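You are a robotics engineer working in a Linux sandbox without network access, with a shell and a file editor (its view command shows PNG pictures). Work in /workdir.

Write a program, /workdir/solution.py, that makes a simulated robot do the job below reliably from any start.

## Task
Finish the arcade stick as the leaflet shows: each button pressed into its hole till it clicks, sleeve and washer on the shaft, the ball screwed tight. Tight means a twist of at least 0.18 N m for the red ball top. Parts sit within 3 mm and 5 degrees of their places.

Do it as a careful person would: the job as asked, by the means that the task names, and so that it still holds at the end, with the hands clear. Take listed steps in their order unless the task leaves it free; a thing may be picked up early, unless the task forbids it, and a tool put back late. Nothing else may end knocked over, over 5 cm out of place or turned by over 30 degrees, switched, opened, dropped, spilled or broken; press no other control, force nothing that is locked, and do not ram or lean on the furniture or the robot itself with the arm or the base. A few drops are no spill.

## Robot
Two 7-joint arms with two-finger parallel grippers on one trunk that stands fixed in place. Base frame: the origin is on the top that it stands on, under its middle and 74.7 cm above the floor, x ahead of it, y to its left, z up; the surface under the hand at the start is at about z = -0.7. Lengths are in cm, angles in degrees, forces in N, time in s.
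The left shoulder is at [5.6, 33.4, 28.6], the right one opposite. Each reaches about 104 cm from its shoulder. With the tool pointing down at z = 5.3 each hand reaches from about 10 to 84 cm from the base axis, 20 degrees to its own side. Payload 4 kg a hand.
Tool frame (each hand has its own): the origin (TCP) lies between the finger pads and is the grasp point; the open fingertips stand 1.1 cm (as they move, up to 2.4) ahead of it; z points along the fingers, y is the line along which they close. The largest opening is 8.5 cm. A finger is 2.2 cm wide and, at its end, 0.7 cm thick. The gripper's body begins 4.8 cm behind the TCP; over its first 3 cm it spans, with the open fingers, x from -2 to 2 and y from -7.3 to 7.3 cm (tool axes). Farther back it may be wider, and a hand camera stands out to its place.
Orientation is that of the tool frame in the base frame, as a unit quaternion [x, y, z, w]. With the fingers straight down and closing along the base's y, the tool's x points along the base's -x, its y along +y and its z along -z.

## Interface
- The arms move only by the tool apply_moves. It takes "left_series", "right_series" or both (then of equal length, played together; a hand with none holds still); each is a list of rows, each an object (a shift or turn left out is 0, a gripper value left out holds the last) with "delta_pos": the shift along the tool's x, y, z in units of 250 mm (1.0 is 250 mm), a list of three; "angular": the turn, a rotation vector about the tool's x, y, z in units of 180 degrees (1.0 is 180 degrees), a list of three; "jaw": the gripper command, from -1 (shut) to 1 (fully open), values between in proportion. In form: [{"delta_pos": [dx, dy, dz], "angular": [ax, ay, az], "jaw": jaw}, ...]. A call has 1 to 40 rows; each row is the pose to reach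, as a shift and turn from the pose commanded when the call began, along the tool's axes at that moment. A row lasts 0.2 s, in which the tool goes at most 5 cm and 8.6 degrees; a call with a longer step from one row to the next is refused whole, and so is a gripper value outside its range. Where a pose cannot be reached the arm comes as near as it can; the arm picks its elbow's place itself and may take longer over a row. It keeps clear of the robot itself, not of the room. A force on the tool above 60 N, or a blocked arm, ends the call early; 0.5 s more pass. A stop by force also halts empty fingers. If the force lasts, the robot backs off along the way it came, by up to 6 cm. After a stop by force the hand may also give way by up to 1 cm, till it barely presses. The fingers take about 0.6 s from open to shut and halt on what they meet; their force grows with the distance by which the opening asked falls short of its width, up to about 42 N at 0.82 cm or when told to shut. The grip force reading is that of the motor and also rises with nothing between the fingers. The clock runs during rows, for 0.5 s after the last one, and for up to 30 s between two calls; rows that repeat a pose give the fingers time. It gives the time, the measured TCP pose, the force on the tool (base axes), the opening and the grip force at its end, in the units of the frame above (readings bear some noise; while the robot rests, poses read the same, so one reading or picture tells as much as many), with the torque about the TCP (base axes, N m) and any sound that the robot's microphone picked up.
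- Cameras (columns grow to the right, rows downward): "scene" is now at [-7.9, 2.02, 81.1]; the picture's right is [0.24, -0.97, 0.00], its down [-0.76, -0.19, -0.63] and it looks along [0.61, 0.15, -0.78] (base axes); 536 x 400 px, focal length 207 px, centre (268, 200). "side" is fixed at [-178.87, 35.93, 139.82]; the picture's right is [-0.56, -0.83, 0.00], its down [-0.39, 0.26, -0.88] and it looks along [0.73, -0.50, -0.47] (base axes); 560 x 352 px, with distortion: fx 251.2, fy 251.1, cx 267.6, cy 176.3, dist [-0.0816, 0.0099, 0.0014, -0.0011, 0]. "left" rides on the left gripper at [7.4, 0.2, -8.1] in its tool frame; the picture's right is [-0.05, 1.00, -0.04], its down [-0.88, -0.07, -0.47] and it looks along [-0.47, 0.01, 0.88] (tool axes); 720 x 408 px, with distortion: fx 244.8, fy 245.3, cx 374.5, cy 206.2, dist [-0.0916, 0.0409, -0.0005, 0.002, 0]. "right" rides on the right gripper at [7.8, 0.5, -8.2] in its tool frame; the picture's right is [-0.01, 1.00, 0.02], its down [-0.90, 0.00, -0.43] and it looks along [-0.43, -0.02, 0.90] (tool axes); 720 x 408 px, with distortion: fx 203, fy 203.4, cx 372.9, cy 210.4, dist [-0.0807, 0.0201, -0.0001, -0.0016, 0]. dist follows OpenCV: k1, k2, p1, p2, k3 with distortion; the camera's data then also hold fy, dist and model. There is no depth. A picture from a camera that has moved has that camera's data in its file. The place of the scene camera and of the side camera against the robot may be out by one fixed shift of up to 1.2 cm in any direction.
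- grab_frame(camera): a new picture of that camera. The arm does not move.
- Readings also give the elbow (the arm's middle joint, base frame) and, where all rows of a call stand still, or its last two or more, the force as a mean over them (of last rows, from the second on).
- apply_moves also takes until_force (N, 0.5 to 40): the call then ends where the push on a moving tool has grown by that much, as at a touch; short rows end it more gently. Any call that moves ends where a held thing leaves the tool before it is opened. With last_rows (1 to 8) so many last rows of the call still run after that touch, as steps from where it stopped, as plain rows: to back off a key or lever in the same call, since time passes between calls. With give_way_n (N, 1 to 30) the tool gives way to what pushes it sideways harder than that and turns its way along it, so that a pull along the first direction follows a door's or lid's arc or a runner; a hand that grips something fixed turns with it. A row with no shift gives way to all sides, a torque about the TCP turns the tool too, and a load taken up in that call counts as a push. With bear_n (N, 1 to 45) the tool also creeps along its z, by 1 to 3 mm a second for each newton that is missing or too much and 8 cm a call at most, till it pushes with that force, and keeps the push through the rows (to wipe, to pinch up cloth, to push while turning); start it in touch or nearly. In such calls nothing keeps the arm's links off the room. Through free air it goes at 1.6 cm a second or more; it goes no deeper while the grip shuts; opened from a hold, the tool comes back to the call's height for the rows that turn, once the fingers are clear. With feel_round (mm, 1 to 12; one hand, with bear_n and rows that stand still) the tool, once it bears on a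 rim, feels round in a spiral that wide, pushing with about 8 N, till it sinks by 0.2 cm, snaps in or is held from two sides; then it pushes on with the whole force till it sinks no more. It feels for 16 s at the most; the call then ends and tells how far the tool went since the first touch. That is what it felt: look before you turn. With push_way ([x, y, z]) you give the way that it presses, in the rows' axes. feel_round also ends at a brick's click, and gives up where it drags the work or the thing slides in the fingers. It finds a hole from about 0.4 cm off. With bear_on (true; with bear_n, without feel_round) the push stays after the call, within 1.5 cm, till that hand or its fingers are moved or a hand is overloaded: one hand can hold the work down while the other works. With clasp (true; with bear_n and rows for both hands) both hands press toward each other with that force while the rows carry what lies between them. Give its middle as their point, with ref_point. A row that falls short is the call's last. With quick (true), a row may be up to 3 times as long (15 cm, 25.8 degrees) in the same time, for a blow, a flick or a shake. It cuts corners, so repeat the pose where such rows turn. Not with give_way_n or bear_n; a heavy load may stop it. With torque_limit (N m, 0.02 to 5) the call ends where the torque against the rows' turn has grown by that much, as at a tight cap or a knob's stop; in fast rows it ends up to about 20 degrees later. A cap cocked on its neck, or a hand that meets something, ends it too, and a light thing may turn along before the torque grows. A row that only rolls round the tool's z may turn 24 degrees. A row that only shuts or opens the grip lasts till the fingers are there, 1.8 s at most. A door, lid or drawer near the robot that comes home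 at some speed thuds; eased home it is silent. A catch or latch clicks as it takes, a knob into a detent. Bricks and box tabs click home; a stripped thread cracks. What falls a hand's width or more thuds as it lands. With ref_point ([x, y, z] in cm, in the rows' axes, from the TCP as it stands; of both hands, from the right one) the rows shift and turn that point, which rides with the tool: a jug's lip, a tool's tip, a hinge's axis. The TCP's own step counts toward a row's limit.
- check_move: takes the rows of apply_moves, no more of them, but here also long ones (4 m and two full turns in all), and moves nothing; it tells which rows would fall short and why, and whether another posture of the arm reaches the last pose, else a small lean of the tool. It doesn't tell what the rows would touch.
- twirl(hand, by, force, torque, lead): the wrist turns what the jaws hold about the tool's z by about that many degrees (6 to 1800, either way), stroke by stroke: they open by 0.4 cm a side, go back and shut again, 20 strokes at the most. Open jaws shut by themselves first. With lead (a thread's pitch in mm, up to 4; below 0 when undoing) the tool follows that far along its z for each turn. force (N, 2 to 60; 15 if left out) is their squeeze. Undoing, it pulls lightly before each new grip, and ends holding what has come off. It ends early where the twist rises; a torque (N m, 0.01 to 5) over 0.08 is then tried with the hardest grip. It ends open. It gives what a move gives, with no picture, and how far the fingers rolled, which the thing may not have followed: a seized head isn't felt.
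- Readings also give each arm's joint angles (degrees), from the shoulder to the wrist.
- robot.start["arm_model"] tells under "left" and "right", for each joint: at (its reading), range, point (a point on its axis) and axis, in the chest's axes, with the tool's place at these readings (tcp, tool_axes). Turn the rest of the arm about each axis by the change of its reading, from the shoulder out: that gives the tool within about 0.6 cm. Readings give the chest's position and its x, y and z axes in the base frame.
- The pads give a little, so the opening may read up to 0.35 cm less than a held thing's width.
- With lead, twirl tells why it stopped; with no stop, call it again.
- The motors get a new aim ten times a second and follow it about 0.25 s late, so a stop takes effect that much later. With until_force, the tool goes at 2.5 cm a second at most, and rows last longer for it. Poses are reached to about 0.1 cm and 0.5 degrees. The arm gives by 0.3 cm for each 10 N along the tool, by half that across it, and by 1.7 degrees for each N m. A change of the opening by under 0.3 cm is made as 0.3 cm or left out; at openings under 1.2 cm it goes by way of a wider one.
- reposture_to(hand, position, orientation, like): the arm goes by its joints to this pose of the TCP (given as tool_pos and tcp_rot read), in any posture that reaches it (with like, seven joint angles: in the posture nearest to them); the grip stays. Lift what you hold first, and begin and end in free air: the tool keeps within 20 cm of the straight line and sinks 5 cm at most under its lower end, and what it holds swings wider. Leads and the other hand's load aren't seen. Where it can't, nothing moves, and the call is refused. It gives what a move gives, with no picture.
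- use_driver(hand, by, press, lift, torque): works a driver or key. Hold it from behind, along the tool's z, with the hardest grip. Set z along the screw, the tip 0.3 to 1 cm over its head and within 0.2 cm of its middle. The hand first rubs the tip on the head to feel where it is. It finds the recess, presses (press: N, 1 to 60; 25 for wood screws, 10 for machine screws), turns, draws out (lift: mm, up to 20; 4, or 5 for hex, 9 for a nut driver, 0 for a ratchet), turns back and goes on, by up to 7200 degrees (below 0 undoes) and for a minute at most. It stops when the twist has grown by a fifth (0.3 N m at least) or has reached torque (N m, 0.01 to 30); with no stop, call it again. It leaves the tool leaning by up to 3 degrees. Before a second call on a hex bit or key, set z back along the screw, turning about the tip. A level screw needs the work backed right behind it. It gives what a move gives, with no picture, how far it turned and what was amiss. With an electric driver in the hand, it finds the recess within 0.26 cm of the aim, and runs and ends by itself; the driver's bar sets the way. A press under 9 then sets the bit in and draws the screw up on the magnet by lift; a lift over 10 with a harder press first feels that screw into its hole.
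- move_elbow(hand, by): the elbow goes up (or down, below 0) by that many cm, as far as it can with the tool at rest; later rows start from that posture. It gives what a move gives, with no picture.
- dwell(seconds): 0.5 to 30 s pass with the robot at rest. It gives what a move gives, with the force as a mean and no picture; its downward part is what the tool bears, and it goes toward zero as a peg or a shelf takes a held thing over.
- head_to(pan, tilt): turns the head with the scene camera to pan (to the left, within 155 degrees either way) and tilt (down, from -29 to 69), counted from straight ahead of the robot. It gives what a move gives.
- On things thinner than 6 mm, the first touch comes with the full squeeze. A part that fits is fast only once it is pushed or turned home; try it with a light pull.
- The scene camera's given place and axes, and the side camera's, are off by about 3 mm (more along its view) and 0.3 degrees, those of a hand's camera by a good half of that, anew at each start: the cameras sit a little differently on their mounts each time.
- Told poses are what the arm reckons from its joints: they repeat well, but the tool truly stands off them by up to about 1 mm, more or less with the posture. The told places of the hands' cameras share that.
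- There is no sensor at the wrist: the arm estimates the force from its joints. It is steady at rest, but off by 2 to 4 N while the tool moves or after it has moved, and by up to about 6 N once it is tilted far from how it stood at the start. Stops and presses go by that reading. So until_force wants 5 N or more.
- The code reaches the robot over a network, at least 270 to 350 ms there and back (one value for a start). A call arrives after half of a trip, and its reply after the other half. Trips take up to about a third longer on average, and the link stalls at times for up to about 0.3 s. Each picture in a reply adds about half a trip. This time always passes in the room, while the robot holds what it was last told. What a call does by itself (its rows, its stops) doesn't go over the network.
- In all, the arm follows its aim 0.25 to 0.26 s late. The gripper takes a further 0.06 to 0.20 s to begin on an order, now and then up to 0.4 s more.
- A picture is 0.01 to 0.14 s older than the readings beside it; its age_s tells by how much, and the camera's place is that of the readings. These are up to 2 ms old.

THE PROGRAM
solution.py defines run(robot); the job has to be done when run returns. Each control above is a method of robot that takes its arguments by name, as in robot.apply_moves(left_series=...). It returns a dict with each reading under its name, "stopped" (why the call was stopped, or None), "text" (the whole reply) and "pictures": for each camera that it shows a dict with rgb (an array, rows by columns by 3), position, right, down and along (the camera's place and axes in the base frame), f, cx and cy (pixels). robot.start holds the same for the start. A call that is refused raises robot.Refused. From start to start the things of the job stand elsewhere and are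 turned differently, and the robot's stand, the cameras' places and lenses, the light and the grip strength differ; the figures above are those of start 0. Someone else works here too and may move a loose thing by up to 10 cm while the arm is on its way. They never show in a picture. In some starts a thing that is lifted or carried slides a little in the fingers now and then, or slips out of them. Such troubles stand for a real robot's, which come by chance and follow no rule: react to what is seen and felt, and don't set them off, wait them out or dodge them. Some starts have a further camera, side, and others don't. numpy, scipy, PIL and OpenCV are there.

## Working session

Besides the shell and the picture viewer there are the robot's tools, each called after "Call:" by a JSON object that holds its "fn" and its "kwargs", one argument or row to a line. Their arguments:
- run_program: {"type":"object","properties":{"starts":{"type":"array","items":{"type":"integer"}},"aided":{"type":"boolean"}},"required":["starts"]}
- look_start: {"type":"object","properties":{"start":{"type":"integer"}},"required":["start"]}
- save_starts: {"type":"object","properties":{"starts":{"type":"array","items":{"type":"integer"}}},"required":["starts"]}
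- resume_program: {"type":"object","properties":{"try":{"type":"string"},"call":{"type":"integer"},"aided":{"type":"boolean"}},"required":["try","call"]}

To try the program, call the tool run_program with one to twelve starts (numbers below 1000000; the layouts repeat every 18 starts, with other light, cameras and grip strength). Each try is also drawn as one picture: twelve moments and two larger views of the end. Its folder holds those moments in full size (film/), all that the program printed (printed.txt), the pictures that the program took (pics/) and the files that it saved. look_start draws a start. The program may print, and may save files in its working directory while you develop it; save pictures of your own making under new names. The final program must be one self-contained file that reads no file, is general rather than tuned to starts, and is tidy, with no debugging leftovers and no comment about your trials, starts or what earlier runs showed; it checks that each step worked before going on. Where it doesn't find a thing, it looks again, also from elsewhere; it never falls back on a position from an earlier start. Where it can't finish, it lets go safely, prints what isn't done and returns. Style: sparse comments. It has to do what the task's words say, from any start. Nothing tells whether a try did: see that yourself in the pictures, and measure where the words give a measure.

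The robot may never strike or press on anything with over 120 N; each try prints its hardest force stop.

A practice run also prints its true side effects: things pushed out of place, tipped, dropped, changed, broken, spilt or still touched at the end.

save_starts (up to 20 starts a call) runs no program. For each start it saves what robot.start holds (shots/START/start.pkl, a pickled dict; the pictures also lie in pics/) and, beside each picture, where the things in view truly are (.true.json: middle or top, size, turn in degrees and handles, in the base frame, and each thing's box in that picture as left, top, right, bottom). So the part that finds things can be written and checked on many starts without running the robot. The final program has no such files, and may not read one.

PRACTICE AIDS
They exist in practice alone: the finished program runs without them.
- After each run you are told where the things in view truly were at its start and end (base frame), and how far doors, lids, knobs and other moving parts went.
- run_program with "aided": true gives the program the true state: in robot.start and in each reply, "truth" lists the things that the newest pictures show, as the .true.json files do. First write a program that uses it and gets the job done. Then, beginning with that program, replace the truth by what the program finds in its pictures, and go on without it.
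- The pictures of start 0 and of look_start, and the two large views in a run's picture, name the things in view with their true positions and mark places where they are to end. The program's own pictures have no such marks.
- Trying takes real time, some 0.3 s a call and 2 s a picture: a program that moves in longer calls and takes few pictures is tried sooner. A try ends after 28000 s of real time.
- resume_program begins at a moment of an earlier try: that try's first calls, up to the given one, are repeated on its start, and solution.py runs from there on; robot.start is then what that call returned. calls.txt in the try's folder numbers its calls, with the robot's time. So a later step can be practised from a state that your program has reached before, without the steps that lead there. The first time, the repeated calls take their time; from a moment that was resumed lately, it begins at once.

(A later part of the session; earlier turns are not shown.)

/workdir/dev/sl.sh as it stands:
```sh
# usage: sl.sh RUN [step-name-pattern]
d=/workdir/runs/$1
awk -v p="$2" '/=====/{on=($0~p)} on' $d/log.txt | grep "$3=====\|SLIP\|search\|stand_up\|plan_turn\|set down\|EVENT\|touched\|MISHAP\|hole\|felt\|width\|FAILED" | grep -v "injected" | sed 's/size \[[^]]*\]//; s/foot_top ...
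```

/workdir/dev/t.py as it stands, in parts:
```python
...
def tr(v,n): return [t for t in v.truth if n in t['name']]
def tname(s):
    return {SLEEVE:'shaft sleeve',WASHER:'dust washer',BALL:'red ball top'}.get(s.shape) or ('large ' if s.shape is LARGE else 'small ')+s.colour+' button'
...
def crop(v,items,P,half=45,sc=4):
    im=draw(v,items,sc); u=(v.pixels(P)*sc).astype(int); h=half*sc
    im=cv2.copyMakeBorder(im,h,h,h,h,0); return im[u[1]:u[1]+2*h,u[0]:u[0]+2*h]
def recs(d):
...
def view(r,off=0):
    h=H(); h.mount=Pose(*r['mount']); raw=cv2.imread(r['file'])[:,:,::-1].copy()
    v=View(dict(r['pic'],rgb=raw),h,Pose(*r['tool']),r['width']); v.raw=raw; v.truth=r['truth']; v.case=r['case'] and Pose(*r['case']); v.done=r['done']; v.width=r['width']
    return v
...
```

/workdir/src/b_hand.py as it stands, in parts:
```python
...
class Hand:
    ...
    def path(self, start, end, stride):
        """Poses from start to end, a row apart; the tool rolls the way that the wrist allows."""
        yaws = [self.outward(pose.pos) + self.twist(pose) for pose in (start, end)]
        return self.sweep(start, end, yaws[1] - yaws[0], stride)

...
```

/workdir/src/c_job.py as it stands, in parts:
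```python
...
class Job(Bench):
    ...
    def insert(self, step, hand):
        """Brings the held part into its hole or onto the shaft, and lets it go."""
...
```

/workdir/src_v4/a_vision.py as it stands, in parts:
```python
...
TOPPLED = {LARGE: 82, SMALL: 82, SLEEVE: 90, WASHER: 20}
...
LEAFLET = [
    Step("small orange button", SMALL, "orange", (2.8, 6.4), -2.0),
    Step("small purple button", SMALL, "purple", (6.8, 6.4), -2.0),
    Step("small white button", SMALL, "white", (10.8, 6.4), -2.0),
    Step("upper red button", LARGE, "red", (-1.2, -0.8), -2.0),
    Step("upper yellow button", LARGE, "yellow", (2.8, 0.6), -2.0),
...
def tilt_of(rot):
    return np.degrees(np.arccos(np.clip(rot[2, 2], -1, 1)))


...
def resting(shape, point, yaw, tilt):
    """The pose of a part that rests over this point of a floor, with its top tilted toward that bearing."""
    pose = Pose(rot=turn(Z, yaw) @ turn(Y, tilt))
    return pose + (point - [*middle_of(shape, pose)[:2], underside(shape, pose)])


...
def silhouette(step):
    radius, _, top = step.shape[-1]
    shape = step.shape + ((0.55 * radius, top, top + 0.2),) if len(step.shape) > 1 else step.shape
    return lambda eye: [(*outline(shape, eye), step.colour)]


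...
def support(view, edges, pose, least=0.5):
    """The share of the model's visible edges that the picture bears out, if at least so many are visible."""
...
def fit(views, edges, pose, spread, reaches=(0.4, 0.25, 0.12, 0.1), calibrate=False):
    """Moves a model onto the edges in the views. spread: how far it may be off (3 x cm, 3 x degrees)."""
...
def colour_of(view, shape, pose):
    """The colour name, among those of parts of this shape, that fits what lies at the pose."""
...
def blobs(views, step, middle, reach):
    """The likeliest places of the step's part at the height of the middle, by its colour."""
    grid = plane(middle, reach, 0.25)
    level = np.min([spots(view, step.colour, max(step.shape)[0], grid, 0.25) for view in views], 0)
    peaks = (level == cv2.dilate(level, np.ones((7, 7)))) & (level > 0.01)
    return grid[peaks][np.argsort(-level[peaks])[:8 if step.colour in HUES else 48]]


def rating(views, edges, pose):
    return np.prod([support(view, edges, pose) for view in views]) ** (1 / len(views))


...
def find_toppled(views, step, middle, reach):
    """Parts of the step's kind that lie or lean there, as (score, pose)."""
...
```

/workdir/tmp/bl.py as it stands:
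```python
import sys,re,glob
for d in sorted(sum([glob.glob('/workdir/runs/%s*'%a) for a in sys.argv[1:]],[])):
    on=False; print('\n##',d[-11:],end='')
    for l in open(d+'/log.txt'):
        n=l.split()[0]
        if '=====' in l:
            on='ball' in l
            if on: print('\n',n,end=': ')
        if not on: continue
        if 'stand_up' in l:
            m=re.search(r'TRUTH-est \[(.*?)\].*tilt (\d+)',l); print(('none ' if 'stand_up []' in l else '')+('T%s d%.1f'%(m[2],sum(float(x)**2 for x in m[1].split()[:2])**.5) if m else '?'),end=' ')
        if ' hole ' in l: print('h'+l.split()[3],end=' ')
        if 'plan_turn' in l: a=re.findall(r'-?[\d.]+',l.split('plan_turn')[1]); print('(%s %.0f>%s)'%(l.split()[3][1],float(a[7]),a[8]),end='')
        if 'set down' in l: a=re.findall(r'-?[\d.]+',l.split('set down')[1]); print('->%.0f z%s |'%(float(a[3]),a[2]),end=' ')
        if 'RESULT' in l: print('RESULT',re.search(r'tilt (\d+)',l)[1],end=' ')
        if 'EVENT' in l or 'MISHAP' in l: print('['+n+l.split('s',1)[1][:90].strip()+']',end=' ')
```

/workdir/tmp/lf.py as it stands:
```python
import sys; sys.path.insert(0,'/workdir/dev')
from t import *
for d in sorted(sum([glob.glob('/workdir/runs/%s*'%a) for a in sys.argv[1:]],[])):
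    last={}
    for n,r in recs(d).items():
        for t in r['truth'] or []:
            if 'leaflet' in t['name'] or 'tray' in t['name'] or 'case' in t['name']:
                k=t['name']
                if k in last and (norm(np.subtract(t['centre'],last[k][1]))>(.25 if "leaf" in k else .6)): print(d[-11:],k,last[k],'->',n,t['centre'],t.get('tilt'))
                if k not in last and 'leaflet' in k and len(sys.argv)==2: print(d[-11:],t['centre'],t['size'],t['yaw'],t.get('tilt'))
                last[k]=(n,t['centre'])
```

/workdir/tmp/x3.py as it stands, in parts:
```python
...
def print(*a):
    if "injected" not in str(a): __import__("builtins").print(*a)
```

```bash
cd /workdir && bash dev/sl.sh 027_start9 '= small purple' 'above\|near\|' | head -50; echo; bash dev/sl.sh 027_start16 '= sleeve' 'above\|near\|' | head -30
```

```text
80 ===== small purple button
82 above []
87 search [[0.49 [74.01 -11.40 0.71] 79.24]]
99 stand_up [] T [0.07 -0.01 -0.01]  tilt 82 
104 search []
108 search []
113 search [[0.33 [73.97 -11.29 0.53] 79.18]]
124 stand_up [] T [0.08 -0.09 0.16]  tilt 82 
129 search []
133 search [[0.08 [73.99 -11.30 0.70] 79.80]]
145 stand_up [] T [0.05 -0.08 0.01]  tilt 82 
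150 search [[0.23 [74.13 -11.41 0.81] 80.58]]
162 stand_up [] T [-0.04 0.00 -0.08]  tilt 82 
167 search []
171 search []
176 search []
176 MISHAP it is nowhere to be seen
181 search []
185 search []
190 search [[0.33 [74.04 -11.35 0.74] 80.87]]
201 stand_up [] T [0.08 -0.08 0.00]  tilt 82 
206 search []
210 search [[0.08 [74.06 -11.31 0.70] 79.23]]
221 stand_up [] T [0.05 -0.12 -0.01]  tilt 82 
226 search [[0.26 [74.12 -11.40 0.81] 81.43]]
238 stand_up [] T [-0.06 0.02 -0.06]  tilt 82 
243 search []
249 search []
254 search []
254 MISHAP it is nowhere to be seen
259 search []
263 search []
268 search [[0.33 [73.98 -11.34 0.61] 79.70]]
279 stand_up [] T [0.10 -0.06 0.10]  tilt 82 
284 search []
288 search [[0.09 [74.08 -11.33 0.71] 79.89]]
299 stand_up [] T [0.06 -0.12 -0.00]  tilt 82 
304 search []
308 search []
312 search []
317 search []
317 MISHAP it is nowhere to be seen
322 search []
326 search []
331 search []
335 search []
339 search [[0.05 [74.02 -11.33 0.73] 79.45]]
350 stand_up [] T [0.05 -0.06 -0.03]  tilt 82 
355 search [[0.23 [74.14 -11.41 0.83] 81.94]]
368 stand_up [] T [-0.07 0.02 -0.06]  tilt 82 

142 ===== sleeve
144 above []
149 search [[0.39 [66.88 -37.39 0.50] 90.43]]
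162 stand_up [] T [-0.07 0.09 -0.09]  tilt 90 
167 search [[0.31 [33.86 -1.42 4.83] 89.23] [0.05 [19.84 -11.69 1.29] 88.17]]
180 stand_up [] T [35.06 -33.22 -4.45]  tilt 90 
191 stand_up [] T [46.76 -23.21 -0.94]  tilt 90 
196 search [[0.28 [11.40 31.62 0.39] 90.49] [0.19 [31.13 -4.77 4.41] 90.76]]
197 EVENT None  [left hand out of reach, approached as far as the arm can] [13.20 31.77 34.08]
205 EVENT None  [left hand out of reach, approached as far as the arm can] [25.79 26.99 8.31]
206 EVENT None  [left hand out of reach, approached as far as the arm can] [25.83 27.02 8.40]
207 stand_up [] T [56.59 -65.92 0.02]  tilt 90 
221 stand_up [] T [35.74 -32.59 -3.99]  tilt 90 
226 search []
230 search [[0.12 [69.52 -35.16 0.91] 88.52]]
241 stand_up [] T [-0.29 0.22 -0.55]  tilt 90 
246 search [[0.39 [66.74 -37.36 0.50] 91.44]]
257 stand_up [] T [0.01 0.11 -0.06]  tilt 90 
264 search [[0.15 [34.02 -1.45 4.76] 89.15] [0.07 [50.90 -25.53 0.54] 90.92]]
278 stand_up [] T [34.86 -33.16 -4.38]  tilt 90 
293 stand_up [] T [15.97 -11.82 -0.11]  tilt 90 
298 search []
302 search [[0.13 [11.47 35.09 0.50] 90.92] [0.12 [8.23 38.00 0.26] 90.74]]
303 EVENT None  [left hand out of reach, approached as far as the arm can] [14.10 36.46 34.01]
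312 EVENT None  [left hand out of reach, approached as far as the arm can] [21.13 48.69 8.21]
313 stand_up [] T [56.46 -72.79 -0.07]  tilt 90 
314 EVENT None  [left hand out of reach, approached as far as the arm can] [20.83 48.59 8.26]
322 EVENT None  [left hand out of reach, approached as far as the arm can] [15.98 51.65 8.32]
323 stand_up [] T [57.98 -73.91 0.17]  tilt 90 
328 search []
```

```bash
cd /workdir && python3 tmp/bl.py 027; echo; python3 tmp/lf.py 027 027
```

```text
## /027_start0
## 027_start11
 291: none T144 d11.4 T144 d0.2 h0.66 (r 30>-40)->74 z-0.04 | T159 d2.5 h0.58 (l 25>-35)->99 z-0.00 | T96 d0.3 h0.22 (r 15>-25)->68 z0.03 | T66 d0.3 h0.01 (l 0>20)->51 z0.07 | T52 d0.3 h0.02 (r 35>20)->1 z-0.09 | T0 d0.2 h0.00 h0.00 
## 027_start14
 477: T128 d4.4 h1.05 (r 40>-35)->92 z-0.11 | T96 d0.1 h0.34 (l 40>50)->6 z-0.04 | T0 d0.4 h0.01 h0.00 
## 027_start16
 1176: T112 d5.6 h0.43 (l 35>-40)->87 z0.04 | T80 d0.8 h0.08 (r 40>-40)->0 z-0.05 | T0 d0.1 h0.00 h0.00 
## /027_start3
 359: none T159 d8.0 T159 d0.1 h0.71 (r 30>-40)->94 z0.00 | T96 d0.5 h0.36 (r 50>-40)->8 z-0.07 | T0 d0.1 h0.01 h0.00 
## /027_start5
 402: T144 d7.4 h0.76 (l 45>-40)->61 z0.01 | T159 d3.1 h0.73 (l 25>-40)->103 z0.03 | T96 d0.6 h0.28 (l 35>15)->51 z0.04 | T52 d0.2 h0.04 (l 35>20)->4 z-0.08 | T0 d0.3 h0.01 h0.01 
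## /027_start7
 369: T66 d4.5 h0.01 (l 40>-40)->80 z-0.05 | T52 d0.4 h0.01 (l 30>30)->130 z0.02 | T80 d0.3 h0.14 (r 35>20)->177 z-0.02 | T112 d0.1 h0.69 (l 30>-35)->48 z0.01 | T159 d3.5 h0.68 (l 35>-35)->91 z0.06 | T96 d0.3 h0.26 (r 20>-30)->49 z0.04 | T159 d3.4 h0.68 (l 35>-35)->91 z0.05 | T127 d1.3 h0.67 (l 35>35)->58 z0.09 | [607MISHAP it would not stand up] T52 d1.3 h0.01 (l 40>35)->75 z0.11 | T33 d0.3 h0.01 (l 30>-40)->156 z-0.01 | T96 d0.3 h0.22 (r 20>-30)->51 z0.04 | T52 d0.5 h0.05 (r 20>-30)->6 z-0.02 | T0 d0.1 h0.03 h0.00 [770MISHAP it is not seen at its place] 
## /027_start9
 817: none T143 d8.9 T143 d0.0 h0.74 (r 25>-35)[845MISHAP the fingers met something beside it] T143 d0.0 h0.75 (l 35>-35)->112 z0.04 | T112 d0.5 h0.86 (l 25>-35)->52 z-0.00 | T52 d0.1 h0.04 (r 20>-35)->1 z-0.05 | T0 d0.3 h0.02 h0.02 
027_start16 arcade stick leaflet (44, [23.5, -24.8, 13.0]) -> 170 [23.1, -25.6, 13.0] 0
027_start16 arcade stick leaflet (545, [22.6, -26.2, 13.0]) -> 582 [15.3, -22.2, 13.0] 0
027_start16 arcade stick leaflet (582, [15.3, -22.2, 13.0]) -> 591 [15.5, -22.4, 13.0] 0
027_start16 arcade stick leaflet (759, [15.7, -22.5, 13.0]) -> 763 [15.9, -22.7, 13.0] 0
027_start16 arcade stick leaflet (923, [15.9, -22.7, 13.0]) -> 927 [16.2, -22.8, 13.0] 0
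027_start16 arcade stick leaflet (954, [16.2, -22.8, 13.0]) -> 958 [16.5, -23.0, 13.0] 0
027_start16 arcade stick leaflet (44, [23.5, -24.8, 13.0]) -> 170 [23.1, -25.6, 13.0] 0
027_start16 arcade stick leaflet (545, [22.6, -26.2, 13.0]) -> 582 [15.3, -22.2, 13.0] 0
027_start16 arcade stick leaflet (582, [15.3, -22.2, 13.0]) -> 591 [15.5, -22.4, 13.0] 0
027_start16 arcade stick leaflet (759, [15.7, -22.5, 13.0]) -> 763 [15.9, -22.7, 13.0] 0
027_start16 arcade stick leaflet (923, [15.9, -22.7, 13.0]) -> 927 [16.2, -22.8, 13.0] 0
027_start16 arcade stick leaflet (954, [16.2, -22.8, 13.0]) -> 958 [16.5, -23.0, 13.0] 0
/027_start9 arcade stick case (23, [48.6, 9.4, 3.6]) -> 25 [45.8, 4.1, 3.6] 0
/027_start9 arcade stick leaflet (604, [22.9, -19.3, 12.4]) -> 607 [21.0, -21.5, 12.4] 0
/027_start9 arcade stick leaflet (614, [21.0, -21.6, 12.4]) -> 617 [20.8, -21.8, 12.4] 0
/027_start9 arcade stick case (23, [48.6, 9.4, 3.6]) -> 25 [45.8, 4.1, 3.6] 0
/027_start9 arcade stick leaflet (604, [22.9, -19.3, 12.4]) -> 607 [21.0, -21.5, 12.4] 0
/027_start9 arcade stick leaflet (614, [21.0, -21.6, 12.4]) -> 617 [20.8, -21.8, 12.4] 0
```

```bash
cd /workdir && cat > tmp/s.py <<'E'
import sys; sys.path.insert(0,'/workdir/dev')
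from t import *
ims=[]
for d,n,si,table in (('027_start9',99,1,-.8),('027_start16',162,11,-.2)):
    R=recs('/workdir/runs/'+d); ks=[k for k in R if k<=n][-4:]; V=[view(R[k]) for k in ks]; step=LEAFLET[si]
    T=tr(V[0],tname(step))[0]; c=np.array(T['centre']); print(ks,T)
    mid=np.array([*c[:2],table+.5])
    print('blobs',blobs(V,step,mid+min(max(step.shape)[0],1.3)*Z,5)[:5])
    F=find_toppled(V,step,mid,5); print([(round(s,2),p.pos,round(tilt_of(p.rot))) for s,p in F])
    E=silhouette(step)
    best=max([ (rating(V,E,p),k,p) for k,p in enumerate(fit(V,E,resting(step.shape,np.array([*c[:2],c[2]-max(step.shape)[0]+.1]),y,TOPPLED[step.shape]),(1,1,.4,4,4,15)) for y in range(0,360,20))])
    p=best[2]; print(best[0],p.pos,[round(support(v,E,p),2) for v in V],[colour_of(v,step.shape,p) for v in V])
    ims.append(np.hstack([crop(v,[(E,p)],c,50,3) for v in V]))
cv2.imwrite('/workdir/tmp/a.png',np.vstack(ims)[:,:,::-1])
E
python3 tmp/s.py
```

```text
[89, 92, 95, 99] {'name': 'small purple button', 'centre': [73.1, -12.7, 1.0], 'size': [2.8, 2.8, 3.3], 'yaw': -26.0, 'tilt': 82, 'foot_top_z': [-1.1, 3.2]}
blobs [[ 73.6  -12.45   1.  ]
 [ 70.1  -17.45   1.  ]
 [ 76.35 -15.7    1.  ]]
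[(np.float64(0.3), array([ 72.19, -13.73,   0.83]), 86)]
0.5355062743992066 [ 74.02 -11.34   0.83] [np.float64(0.55), np.float64(0.4), np.float64(0.75), np.float64(0.5)] ['other', 'purple', 'purple', 'purple']
[152, 155, 158, 162] {'name': 'shaft sleeve', 'centre': [67.9, -36.0, 0.4], 'size': [1.3, 1.3, 3.4], 'yaw': 130.0, 'tilt': 90, 'foot_top_z': [-0.3, 1.2]}
blobs [[ 68.9  -35.75   0.92]
 [ 67.15 -37.     0.92]
 [ 64.65 -32.5    0.92]
 [ 65.9  -31.     0.92]
 [ 72.9  -38.75   0.92]]
[(np.float64(0.4), array([ 66.65, -37.21,   0.75]), 96), (np.float64(0.2), array([ 65.55, -32.1 ,   0.75]), 89), (np.float64(0.19), array([ 74.02, -37.25,   1.04]), 89), (np.float64(0.19), array([ 70.22, -41.31,   0.97]), 90)]
0.5219925813802887 [ 69.12 -34.87   0.36] [np.float64(0.68), np.float64(0.27), np.float64(0.67), np.float64(0.6)] ['black', 'black', 'black', 'black']
```

View /workdir/tmp/a.png

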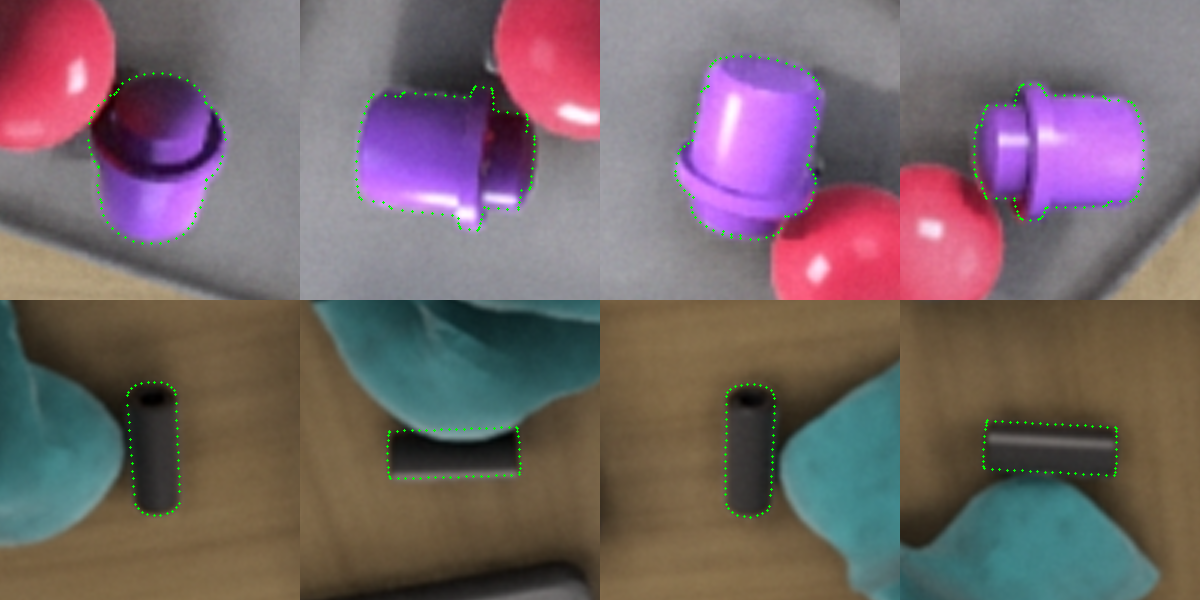

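```bash
cd /workdir && awk '$1>=540 && $1<=592' runs/027_start16/log.txt | grep "search\|stand_up\|EVENT" | cut -c1-150; awk '$1>=560 && $1<=592' runs/027_start16/moves.txt | cut -c1-140; echo; awk '$1>=590 && $1<=620' runs/027_start9/log.txt | grep "search\|stand_up\|EVENT" | cut -c1-150;  awk '$1>=598 && $1<=618' runs/027_start9/moves.txt | cut -c1-140; grep -h "search" runs/027_start{9,16}/log.txt | grep -v "\[\]$" | awk '{$2="";print}' | cut -c1-130 | sed -n '16,60p'
```

```text
545 1323s stand_up [] TRUTH-est [35.12 -33.19 -4.40] size [1.30 1.30 3.40] tilt 90 foot_top_z [-0.30 1.20]
550 1339s search [[0.31 [11.22 28.13 0.37] 89.67]]
551 1348s EVENT None  [left hand out of reach, approached as far as the arm can] [13.27 31.81 33.98]
559 1368s EVENT None  [left hand out of reach, approached as far as the arm can] [25.86 26.75 8.35]
560 1370s EVENT None  [left hand out of reach, approached as far as the arm can] [25.86 26.77 8.36]
561 1370s stand_up [] TRUTH-est [56.58 -65.83 0.02] size [1.30 1.30 3.40] tilt 90 foot_top_z [-0.30 1.20]
568 1390s search [[0.34 [66.79 -37.27 0.70] 89.88] [0.19 [40.12 -29.81 0.84] 89.67]]
579 1416s stand_up [] TRUTH-est [-0.23 0.23 -0.30] size [1.30 1.30 3.40] tilt 90 foot_top_z [-0.30 1.20]
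591 1442s stand_up [] TRUTH-est [29.13 -7.22 -0.45] size [1.30 1.30 3.40] tilt 90 foot_top_z [-0.30 1.20]
560 1370.00 l move_ 0 [25.86 26.77 8.36] yaw 2 F [-0.20 0.10 -0.70] w 8.53 [-33 34 -70 145 59 38 -88] {'by': 12.597273292607497}   [left han
562 1373.50 l apply 10 [25.79 26.70 33.94] yaw -18 F [0.40 -1.10 -1.60] w 8.53 [-65 36 -129 111 27 93 -49]    
563 1380.20 l repos 0 [25.87 26.74 33.99] yaw -18 F [0.30 0.30 -0.60] w 8.53 [16 -14 0 112 0 81 1] {'like': [18.081764765321996, -13.4995295
564 1383.50 l apply 12 [42.51 59.21 33.94] yaw 35 F [-0.20 -1.40 -0.90] w 8.53 [-14 20 31 78 -10 84 10]    
565 1386.90 r apply 13 [66.12 -32.25 33.97] yaw 9 F [-0.10 0.00 -0.20] w 8.53 [3 43 9 35 -5 100 11]    
567 1390.00 r apply 9 [63.72 -15.88 34.09] yaw 9 F [1.50 -0.50 -0.90] w 8.53 [18 44 8 34 -6 101 -4]    
569 1401.30 r apply 29 [65.17 -39.01 6.72] yaw 220 F [1.30 -0.30 -0.30] w 8.53 [10 54 33 72 -30 62 -114]    
571 1402.80 r apply 1 [65.05 -39.01 8.18] yaw 220 F [-0.10 0.00 0.20] w 8.53 [10 53 33 71 -29 63 -114]    
572 1406.20 r apply 13 [70.94 -39.26 6.74] yaw -50 F [0.40 -0.70 0.70] w 8.53 [0 59 13 53 -12 68 -38]    
574 1407.90 r apply 1 [70.94 -39.26 8.30] yaw -50 F [0.80 -1.50 -0.50] w 8.53 [0 58 13 52 -11 69 -38]    
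575 1411.30 r apply 13 [71.07 -33.49 6.78] yaw 45 F [-0.20 0.50 0.60] w 8.53 [-3 59 -7 53 6 66 42]    
577 1412.80 r apply 1 [71.04 -33.50 8.15] yaw 45 F [0.30 -0.90 -1.00] w 8.53 [-3 58 -7 53 6 68 42]    
578 1416.30 r apply 13 [65.46 -33.26 6.67] yaw 135 F [-0.50 -0.10 -1.20] w 8.53 [-13 55 -27 70 25 60 119]    
580 1419.00 r apply 1 [65.41 -33.21 8.35] yaw 135 F [0.90 -1.00 -0.10] w 8.53 [-13 53 -28 69 25 62 119]    
581 1426.80 r apply 35 [36.51 -31.94 7.14] yaw 228 F [3.00 3.10 5.10] w 8.56 [33 29 42 132 -39 31 -92]    
583 1428.20 r apply 1 [36.40 -32.00 8.09] yaw 228 F [-0.30 -0.30 -0.70] w 8.53 [35 27 44 131 -36 32 -94]    
584 1431.70 r apply 13 [41.99 -31.20 6.80] yaw -41 F [0.30 1.40 0.90] w 8.53 [15 30 17 121 -16 30 -27]    
586 1433.20 r apply 1 [41.99 -31.20 8.43] yaw -41 F [0.60 1.40 0.20] w 8.53 [16 27 18 121 -15 33 -28]    
587 1436.80 r apply 14 [41.19 -25.58 6.78] yaw 58 F [0.10 0.60 -0.10] w 8.53 [5 30 -9 121 9 29 36]    
589 1438.30 r apply 1 [41.14 -25.56 8.41] yaw 58 F [-0.20 0.10 -0.90] w 8.53 [4 27 -10 120 9 32 37]    
590 1441.80 r apply 13 [35.68 -26.32 6.93] yaw 149 F [1.30 -0.80 2.60] w 8.56 [-11 29 -32 130 33 28 101]    
592 1443.80 r apply 2 [35.51 -26.34 14.66] yaw 149 F [0.70 -0.50 0.20] w 8.53 [-23 19 -44 124 20 43 113]    

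599 1566s stand_up [] TRUTH-est [12.67 -18.79 -3.92] size [1.30 1.30 3.40] tilt 90 foot_top_z [-1.10 0.70]
604 1584s search [[0.36 [20.99 -5.05 0.63] 88.27]]
617 1618s stand_up [] 
598 1565.70 r move_ 0 [45.76 -7.74 9.23] yaw 168 F [-1.30 -1.00 0.20] w 8.53 [22 37 -15 98 12 45 125] {'by': 5.28412353895196}   
600 1576.50 r apply 33 [43.37 -59.27 33.94] yaw -35 F [-1.30 -0.30 1.20] w 8.53 [-14 21 32 76 -11 85 10]    
601 1581.00 l apply 18 [38.83 5.16 34.00] yaw -52 F [0.90 0.90 0.50] w 8.53 [21 18 -27 80 8 83 4]    
603 1584.30 l apply 9 [25.24 -5.23 33.98] yaw -52 F [2.70 1.20 -0.20] w 8.53 [41 18 -31 80 9 83 -20]    
605 1593.90 l apply 19 [42.95 59.17 34.07] yaw 35 F [-0.40 -0.30 -0.70] w 8.53 [-22 19 19 77 -6 84 6]    
606 1599.40 r apply 23 [23.16 -9.94 6.61] yaw -81 F [0.30 1.80 4.30] w 8.61 [42 25 -13 133 14 22 -148]    
608 1601.80 r apply 1 [23.17 -10.25 8.02] yaw -81 F [-1.00 -0.80 -1.20] w 8.53 [42 22 -13 133 13 25 -147]    
609 1605.20 r apply 13 [25.99 -5.23 6.61] yaw 10 F [-1.50 -2.10 2.20] w 8.53 [27 34 -37 123 37 33 -81]    
611 1606.80 r apply 1 [26.08 -5.26 8.20] yaw 10 F [-0.50 -0.90 -1.30] w 8.53 [25 32 -39 122 35 36 -79]    
612 1610.50 r apply 14 [21.11 -2.35 6.62] yaw 110 F [-1.70 -1.60 1.40] w 8.53 [22 46 -62 123 59 48 -13]    
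613 1613.20 r move_ 0 [21.19 -2.41 6.61] yaw 110 F [-1.20 -1.60 0.50] w 8.53 [49 29 -18 124 19 27 26] {'by': 7.614334890915984}   
615 1614.80 r apply 1 [21.15 -2.41 8.27] yaw 110 F [0.10 -1.00 -0.50] w 8.53 [48 27 -20 123 18 30 27]    
616 1618.30 r apply 13 [18.37 -7.18 6.67] yaw 201 F [0.40 0.10 4.40] w 8.56 [33 31 -41 133 44 30 90]    
618 1628.70 r apply 38 [42.90 -59.55 33.76] yaw -36 F [-0.80 -0.80 1.20] w 8.53 [-50 21 -22 75 8 84 -7]    
622  search [[0.29 [25.92 35.23 0.02] 89.41]]
639  search [[0.28 [45.05 -3.58 3.68] 91.23]]
831  search [[0.74 [70.16 -8.19 -0.28] 0.00]]
98  search [[0.62 [13.55 14.33 0.21] 0.00] [0.51 [33.97 9.26 1.32] 83.53]]
149  search [[0.39 [66.88 -37.39 0.50] 90.43]]
167  search [[0.31 [33.86 -1.42 4.83] 89.23] [0.05 [19.84 -11.69 1.29] 88.17]]
196  search [[0.28 [11.40 31.62 0.39] 90.49] [0.19 [31.13 -4.77 4.41] 90.76]]
230  search [[0.12 [69.52 -35.16 0.91] 88.52]]
246  search [[0.39 [66.74 -37.36 0.50] 91.44]]
264  search [[0.15 [34.02 -1.45 4.76] 89.15] [0.07 [50.90 -25.53 0.54] 90.92]]
302  search [[0.13 [11.47 35.09 0.50] 90.92] [0.12 [8.23 38.00 0.26] 90.74]]
335  search [[0.31 [33.83 -1.42 4.82] 88.93]]
353  search [[0.28 [11.42 31.55 0.37] 91.07] [0.20 [31.18 -4.71 4.44] 90.45]]
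385  search [[0.35 [66.83 -37.24 0.80] 89.95]]
402  search [[0.12 [66.87 -37.33 0.83] 88.77]]
418  search [[0.44 [66.75 -37.38 0.43] 91.54]]
434  search [[0.15 [52.81 -22.98 0.50] 91.40] [0.15 [33.97 -1.42 4.74] 89.27]]
465  search [[0.31 [19.57 -12.07 1.32] 88.13] [0.07 [11.64 31.21 0.45] 89.41]]
495  search [[0.13 [11.48 35.10 0.56] 90.77] [0.11 [8.31 37.97 0.31] 90.84]]
531  search [[0.31 [33.80 -1.45 4.78] 89.13]]
550  search [[0.31 [11.22 28.13 0.37] 89.67]]
568  search [[0.34 [66.79 -37.27 0.70] 89.88] [0.19 [40.12 -29.81 0.84] 89.67]]
596  search [[0.31 [31.78 -3.93 4.32] 90.74]]
613  search [[0.40 [66.75 -37.39 0.55] 91.24]]
630  search [[0.18 [34.06 -1.44 4.82] 89.20] [0.12 [52.88 -22.87 0.55] 90.94]]
664  search [[0.26 [13.22 -8.11 1.32] 88.20] [0.05 [11.66 31.33 0.46] 89.75]]
695  search [[0.14 [11.39 35.12 0.44] 90.46]]
718  search [[0.33 [33.84 -1.41 4.84] 89.23]]
737  search [[0.20 [31.15 -4.73 4.43] 90.70] [0.10 [12.69 -8.66 1.37] 87.75]]
772  search [[0.27 [33.79 -1.19 4.40] 91.53]]
789  search [[0.41 [66.73 -37.35 0.49] 91.32]]
807  search [[0.15 [34.02 -1.43 4.79] 89.39] [0.12 [52.91 -22.91 0.46] 90.33]]
841  search [[0.05 [11.64 31.36 0.40] 89.72]]
858  search [[0.26 [24.60 33.12 0.92] 89.05] [0.13 [11.42 35.06 0.44] 90.86] [0.12 [8.33 37.98 0.31] 90.43]]
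902  search [[0.33 [33.81 -1.41 4.80] 89.21] [-0.03 [12.02 -8.77 1.19] 88.53]]
932  search [[0.26 [11.42 31.55 0.39] 90.93] [0.08 [12.06 -9.29 1.32] 88.23]]
963  search [[0.35 [66.87 -37.37 0.35] 90.94]]
979  search [[0.35 [33.77 -1.17 4.36] 91.65] [0.14 [69.48 -35.09 0.95] 88.58]]
1009  search [[0.39 [66.70 -37.31 0.55] 90.93]]
1025  search [[0.12 [52.98 -22.77 0.60] 90.73] [0.10 [52.41 -22.67 0.67] 89.87] [0.10 [32.11 -4.26 4.82] 91.48]]
1070  search [[0.26 [14.57 -11.30 1.24] 88.82]]
1089  search [[0.14 [11.45 35.08 0.49] 90.56]]
```

```bash
cd /workdir && grep -n "EVENT" runs/027_start{7,0,14}/log.txt | cut -c1-220; awk '$1>=757' runs/027_start7/log.txt | cut -c1-170; grep -n "force" runs/027_start7/moves.txt | grep -v "until_force': 7}   $" | cut -c1-260 | tail -22
```

```text
runs/027_start0/log.txt:49:160 358s EVENT None  [left hand out of reach, approached as far as the arm can] [40.20 24.42 12.60]
runs/027_start0/log.txt:50:161 360s EVENT None  [left hand out of reach, approached as far as the arm can] [40.34 24.44 12.58]
runs/027_start0/log.txt:51:162 361s EVENT None  [left hand out of reach, approached as far as the arm can] [40.31 24.43 12.44]
runs/027_start0/log.txt:52:163 362s EVENT None thud [] [40.30 24.43 12.43]
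runs/027_start0/log.txt:89:219 475s EVENT stopped in row 5 (right hand): the arm was blocked (forearm on something outside); the commanded pose is now the measured one  [] [57.79 -26.43 7.85]
runs/027_start0/log.txt:91:220 476s EVENT stopped in row 1 (right hand): the arm was blocked (forearm on something outside); the commanded pose is now the measured one  [] [57.80 -26.46 7.88]
runs/027_start14/log.txt:50:155 351s EVENT None  [right hand out of reach, approached as far as the arm can] [22.50 1.60 12.49]
runs/027_start14/log.txt:51:156 352s EVENT None  [right hand out of reach, approached as far as the arm can] [22.49 1.61 12.32]
runs/027_start14/log.txt:52:157 357s EVENT None  [right hand out of reach, approached as far as the arm can] [22.57 1.73 11.62]
runs/027_start14/log.txt:58:170 404s EVENT None  [left hand out of reach, approached as far as the arm can] [7.77 6.58 6.69]
runs/027_start14/log.txt:59:173 408s EVENT None  [left hand out of reach, approached as far as the arm can] [8.31 4.16 7.85]
runs/027_start14/log.txt:60:175 410s EVENT None  [left hand out of reach, approached as far as the arm can] [8.31 4.19 7.84]
runs/027_start14/log.txt:61:177 412s EVENT None  [left hand out of reach, approached as far as the arm can] [8.32 4.19 7.84]
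runs/027_start14/log.txt:92:275 621s EVENT stopped in row 5 (right hand): the arm was blocked (forearm on something outside); the commanded pose is now the measured one  [] [62.56 -36.49 7.63]
759 1593s held [0.01 0.00 2.67] slide 0.00 0.35 0.35 TRUTH-est [0.00 0.03 0.02] size [3.50 3.50 3.30] tilt 0 foot_top_z [9.70 13.00]
759 1593s track_case [-0.05 -0.03 0.00] 0.03 0.82
761 1598s feel 3.91
762 1605s felt [-0.17 -0.14 3.89] stopped in row 5 (right hand): it sank and bears again, or is held from two sides; the commanded pose is now the measured one
762 1605s inserted 3.89 0.29 [-1.80 -1.90 1.20]
764 1610s pull 0.30 0.11 [-2.80 -1.00 -2.70]
765 1611s pull 0.45 0.11 [-2.30 -0.70 -4.40]
766 1612s pull 0.60 0.11 [-1.40 -0.50 -8.60]
770 1616s in_place 0.31 [-0.01 -0.03 0.70] red TRUTH-est [-0.19 -0.16 0.58] size [3.50 3.50 3.30] tilt 0 foot_top_z [7.60 10.90]
770 1616s MISHAP it is not seen at its place
772 1622s seek_case [45.45 -5.52 3.67] 0.87
772 1622s plan right 0.04 twist 0.00 z [0.00 0.00 -1.00] gap 1.90 9.00 strain 0.00
774 1625s track_case [-0.03 -0.07 0.00] 0.08 0.88
775 1625s in_place 0.87 [-0.01 -0.02 0.57] red TRUTH-est [-0.02 0.01 0.58] size [3.50 3.50 3.30] tilt 0 foot_top_z [7.60 10.90]
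18:28 75.30 l apply 19 [45.64 -9.13 6.05] yaw -47 F [-0.20 0.20 1.60] w 0.00 [46 50 0 75 0 54 0] {'until_force': 7} stopped in row 14 (left hand): the force on the tool changed by as much as was asked; the commanded pose now lies on the row's line, as far alon
29:45 119.00 r apply 19 [45.59 -9.23 6.03] yaw 31 F [0.60 -1.20 2.50] w 0.00 [22 39 -13 102 12 39 -10] {'until_force': 7} stopped in row 12 (right hand): the force on the tool changed by as much as was asked; the commanded pose now lies on the row's line, as f
72:102 231.30 r apply 13 [53.21 -15.74 6.89] yaw -39 F [1.90 0.00 1.50] w 2.72 [2 62 -4 62 -23 86 -36] {'until_force': 7} stopped in row 13 (right hand): the force on the tool changed by as much as was asked; the commanded pose now lies on the row's line, as f
98:137 291.50 r apply 5 [36.25 -5.87 7.48] yaw 42 F [1.40 -0.20 0.90] w 0.00 [48 32 9 112 -8 35 8] {'until_force': 7} stopped in row 5 (right hand): the force on the tool changed by as much as was asked; the commanded pose now lies on the row's line, as far al
135:185 392.70 l apply 6 [40.87 17.98 3.63] yaw -64 F [-0.30 1.20 3.90] w 4.61 [14 36 -11 119 14 25 27] {'until_force': 7} stopped in row 6 (left hand): the force on the tool changed by as much as was asked; the commanded pose now lies on the row's line, as fa
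151:206 426.50 l apply 5 [40.01 -1.43 7.50] yaw -45 F [-1.40 1.20 2.10] w 0.00 [40 39 -7 96 6 44 -5] {'until_force': 7} stopped in row 5 (left hand): the force on the tool changed by as much as was asked; the commanded pose now lies on the row's line, as far a
196:263 547.60 r apply 13 [48.15 -10.33 6.13] yaw 73 F [0.60 -0.70 1.10] w 1.28 [22 38 -4 102 -1 35 47] {'until_force': 7} stopped in row 13 (right hand): the force on the tool passed its limit at 60 N (the readings are from after the stop); the commanded pose
220:292 613.10 r apply 13 [48.36 -11.59 6.96] yaw 118 F [1.70 -2.10 1.40] w 1.28 [-5 57 -10 87 -38 68 141] {'until_force': 7} stopped in row 13 (right hand): the force on the tool changed by as much as was asked; the commanded pose now lies on the row's line, 
297:392 819.70 l apply 13 [47.25 -11.31 6.31] yaw 209 F [-3.20 0.30 3.00] w 3.43 [65 57 -1 74 48 62 56] {'until_force': 7} stopped in row 13 (left hand): the force on the tool changed by as much as was asked; the commanded pose now lies on the row's line, as f
322:422 887.80 l apply 13 [47.48 -11.00 6.51] yaw -1 F [-2.10 0.40 1.70] w 3.43 [70 47 18 93 26 26 -80] {'until_force': 7} stopped in row 13 (left hand): the force on the tool changed by as much as was asked; the commanded pose now lies on the row's line, as f
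346:451 948.30 r apply 13 [47.95 -11.05 6.74] yaw 43 F [1.40 0.20 0.80] w 3.49 [19 33 -5 120 -26 8 44] {'until_force': 7} stopped in row 13 (right hand): the force on the tool changed by as much as was asked; the commanded pose now lies on the row's line, as f
372:482 1013.90 l apply 13 [48.37 -10.57 6.52] yaw 44 F [-0.80 0.10 0.90] w 3.40 [26 61 -8 60 -28 70 -61] {'until_force': 7} stopped in row 13 (left hand): the force on the tool changed by as much as was asked; the commanded pose now lies on the row's line, as
398:513 1083.20 l apply 13 [48.36 -10.54 6.52] yaw 43 F [-0.60 1.70 2.30] w 3.43 [25 62 -9 60 -26 70 -62] {'until_force': 7} stopped in row 13 (left hand): the force on the tool changed by as much as was asked; the commanded pose now lies on the row's line, as
422:542 1140.50 r apply 13 [48.31 -10.58 6.70] yaw 43 F [1.70 1.00 0.30] w 3.49 [38 59 15 62 -5 87 17] {'until_force': 7} stopped in row 13 (right hand): the force on the tool changed by as much as was asked; the commanded pose now lies on the row's line, as f
448:573 1206.80 l apply 13 [48.39 -10.55 6.54] yaw 44 F [-0.30 -0.10 1.90] w 3.40 [25 62 -10 60 -25 69 -62] {'until_force': 7} stopped in row 13 (left hand): the force on the tool changed by as much as was asked; the commanded pose now lies on the row's line, 
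474:604 1275.80 l apply 13 [48.36 -10.54 6.53] yaw 224 F [0.10 0.30 1.10] w 3.43 [15 66 -35 60 -2 66 103] {'until_force': 7} stopped in row 13 (left hand): the force on the tool changed by as much as was asked; the commanded pose now lies on the row's line, as
502:640 1360.60 l apply 13 [47.51 -11.35 6.63] yaw 44 F [-2.50 0.00 2.90] w 3.40 [72 62 23 61 14 67 -110] {'until_force': 7} stopped in row 13 (left hand): the force on the tool changed by as much as was asked; the commanded pose now lies on the row's line, as
528:671 1429.40 l apply 13 [47.42 -11.33 6.31] yaw 224 F [-1.90 -1.10 2.80] w 3.40 [65 63 1 59 37 75 55] {'until_force': 7} stopped in row 13 (left hand): the force on the tool changed by as much as was asked; the commanded pose now lies on the row's line, as 
553:701 1489.80 r apply 14 [48.36 -10.68 6.50] yaw 28 F [1.10 0.00 0.10] w 3.43 [33 60 12 61 -8 89 6] {'until_force': 7} stopped in row 14 (right hand): the force on the tool changed by as much as was asked; the commanded pose now lies on the row's line, as fa
578:731 1543.80 r apply 14 [48.16 -10.63 6.49] yaw 43 F [1.40 1.80 0.90] w 3.43 [37 59 14 63 -4 87 17] {'until_force': 7} stopped in row 14 (right hand): the force on the tool changed by as much as was asked; the commanded pose now lies on the row's line, as f
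600:761 1597.70 r apply 11 [53.67 -10.15 10.25] yaw 36 F [1.10 -0.20 0.50] w 3.43 [31 41 10 86 -8 53 17] {'until_force': 7} stopped in row 11 (right hand): the force on the tool changed by as much as was asked; the commanded pose now lies on the row's line, as
```

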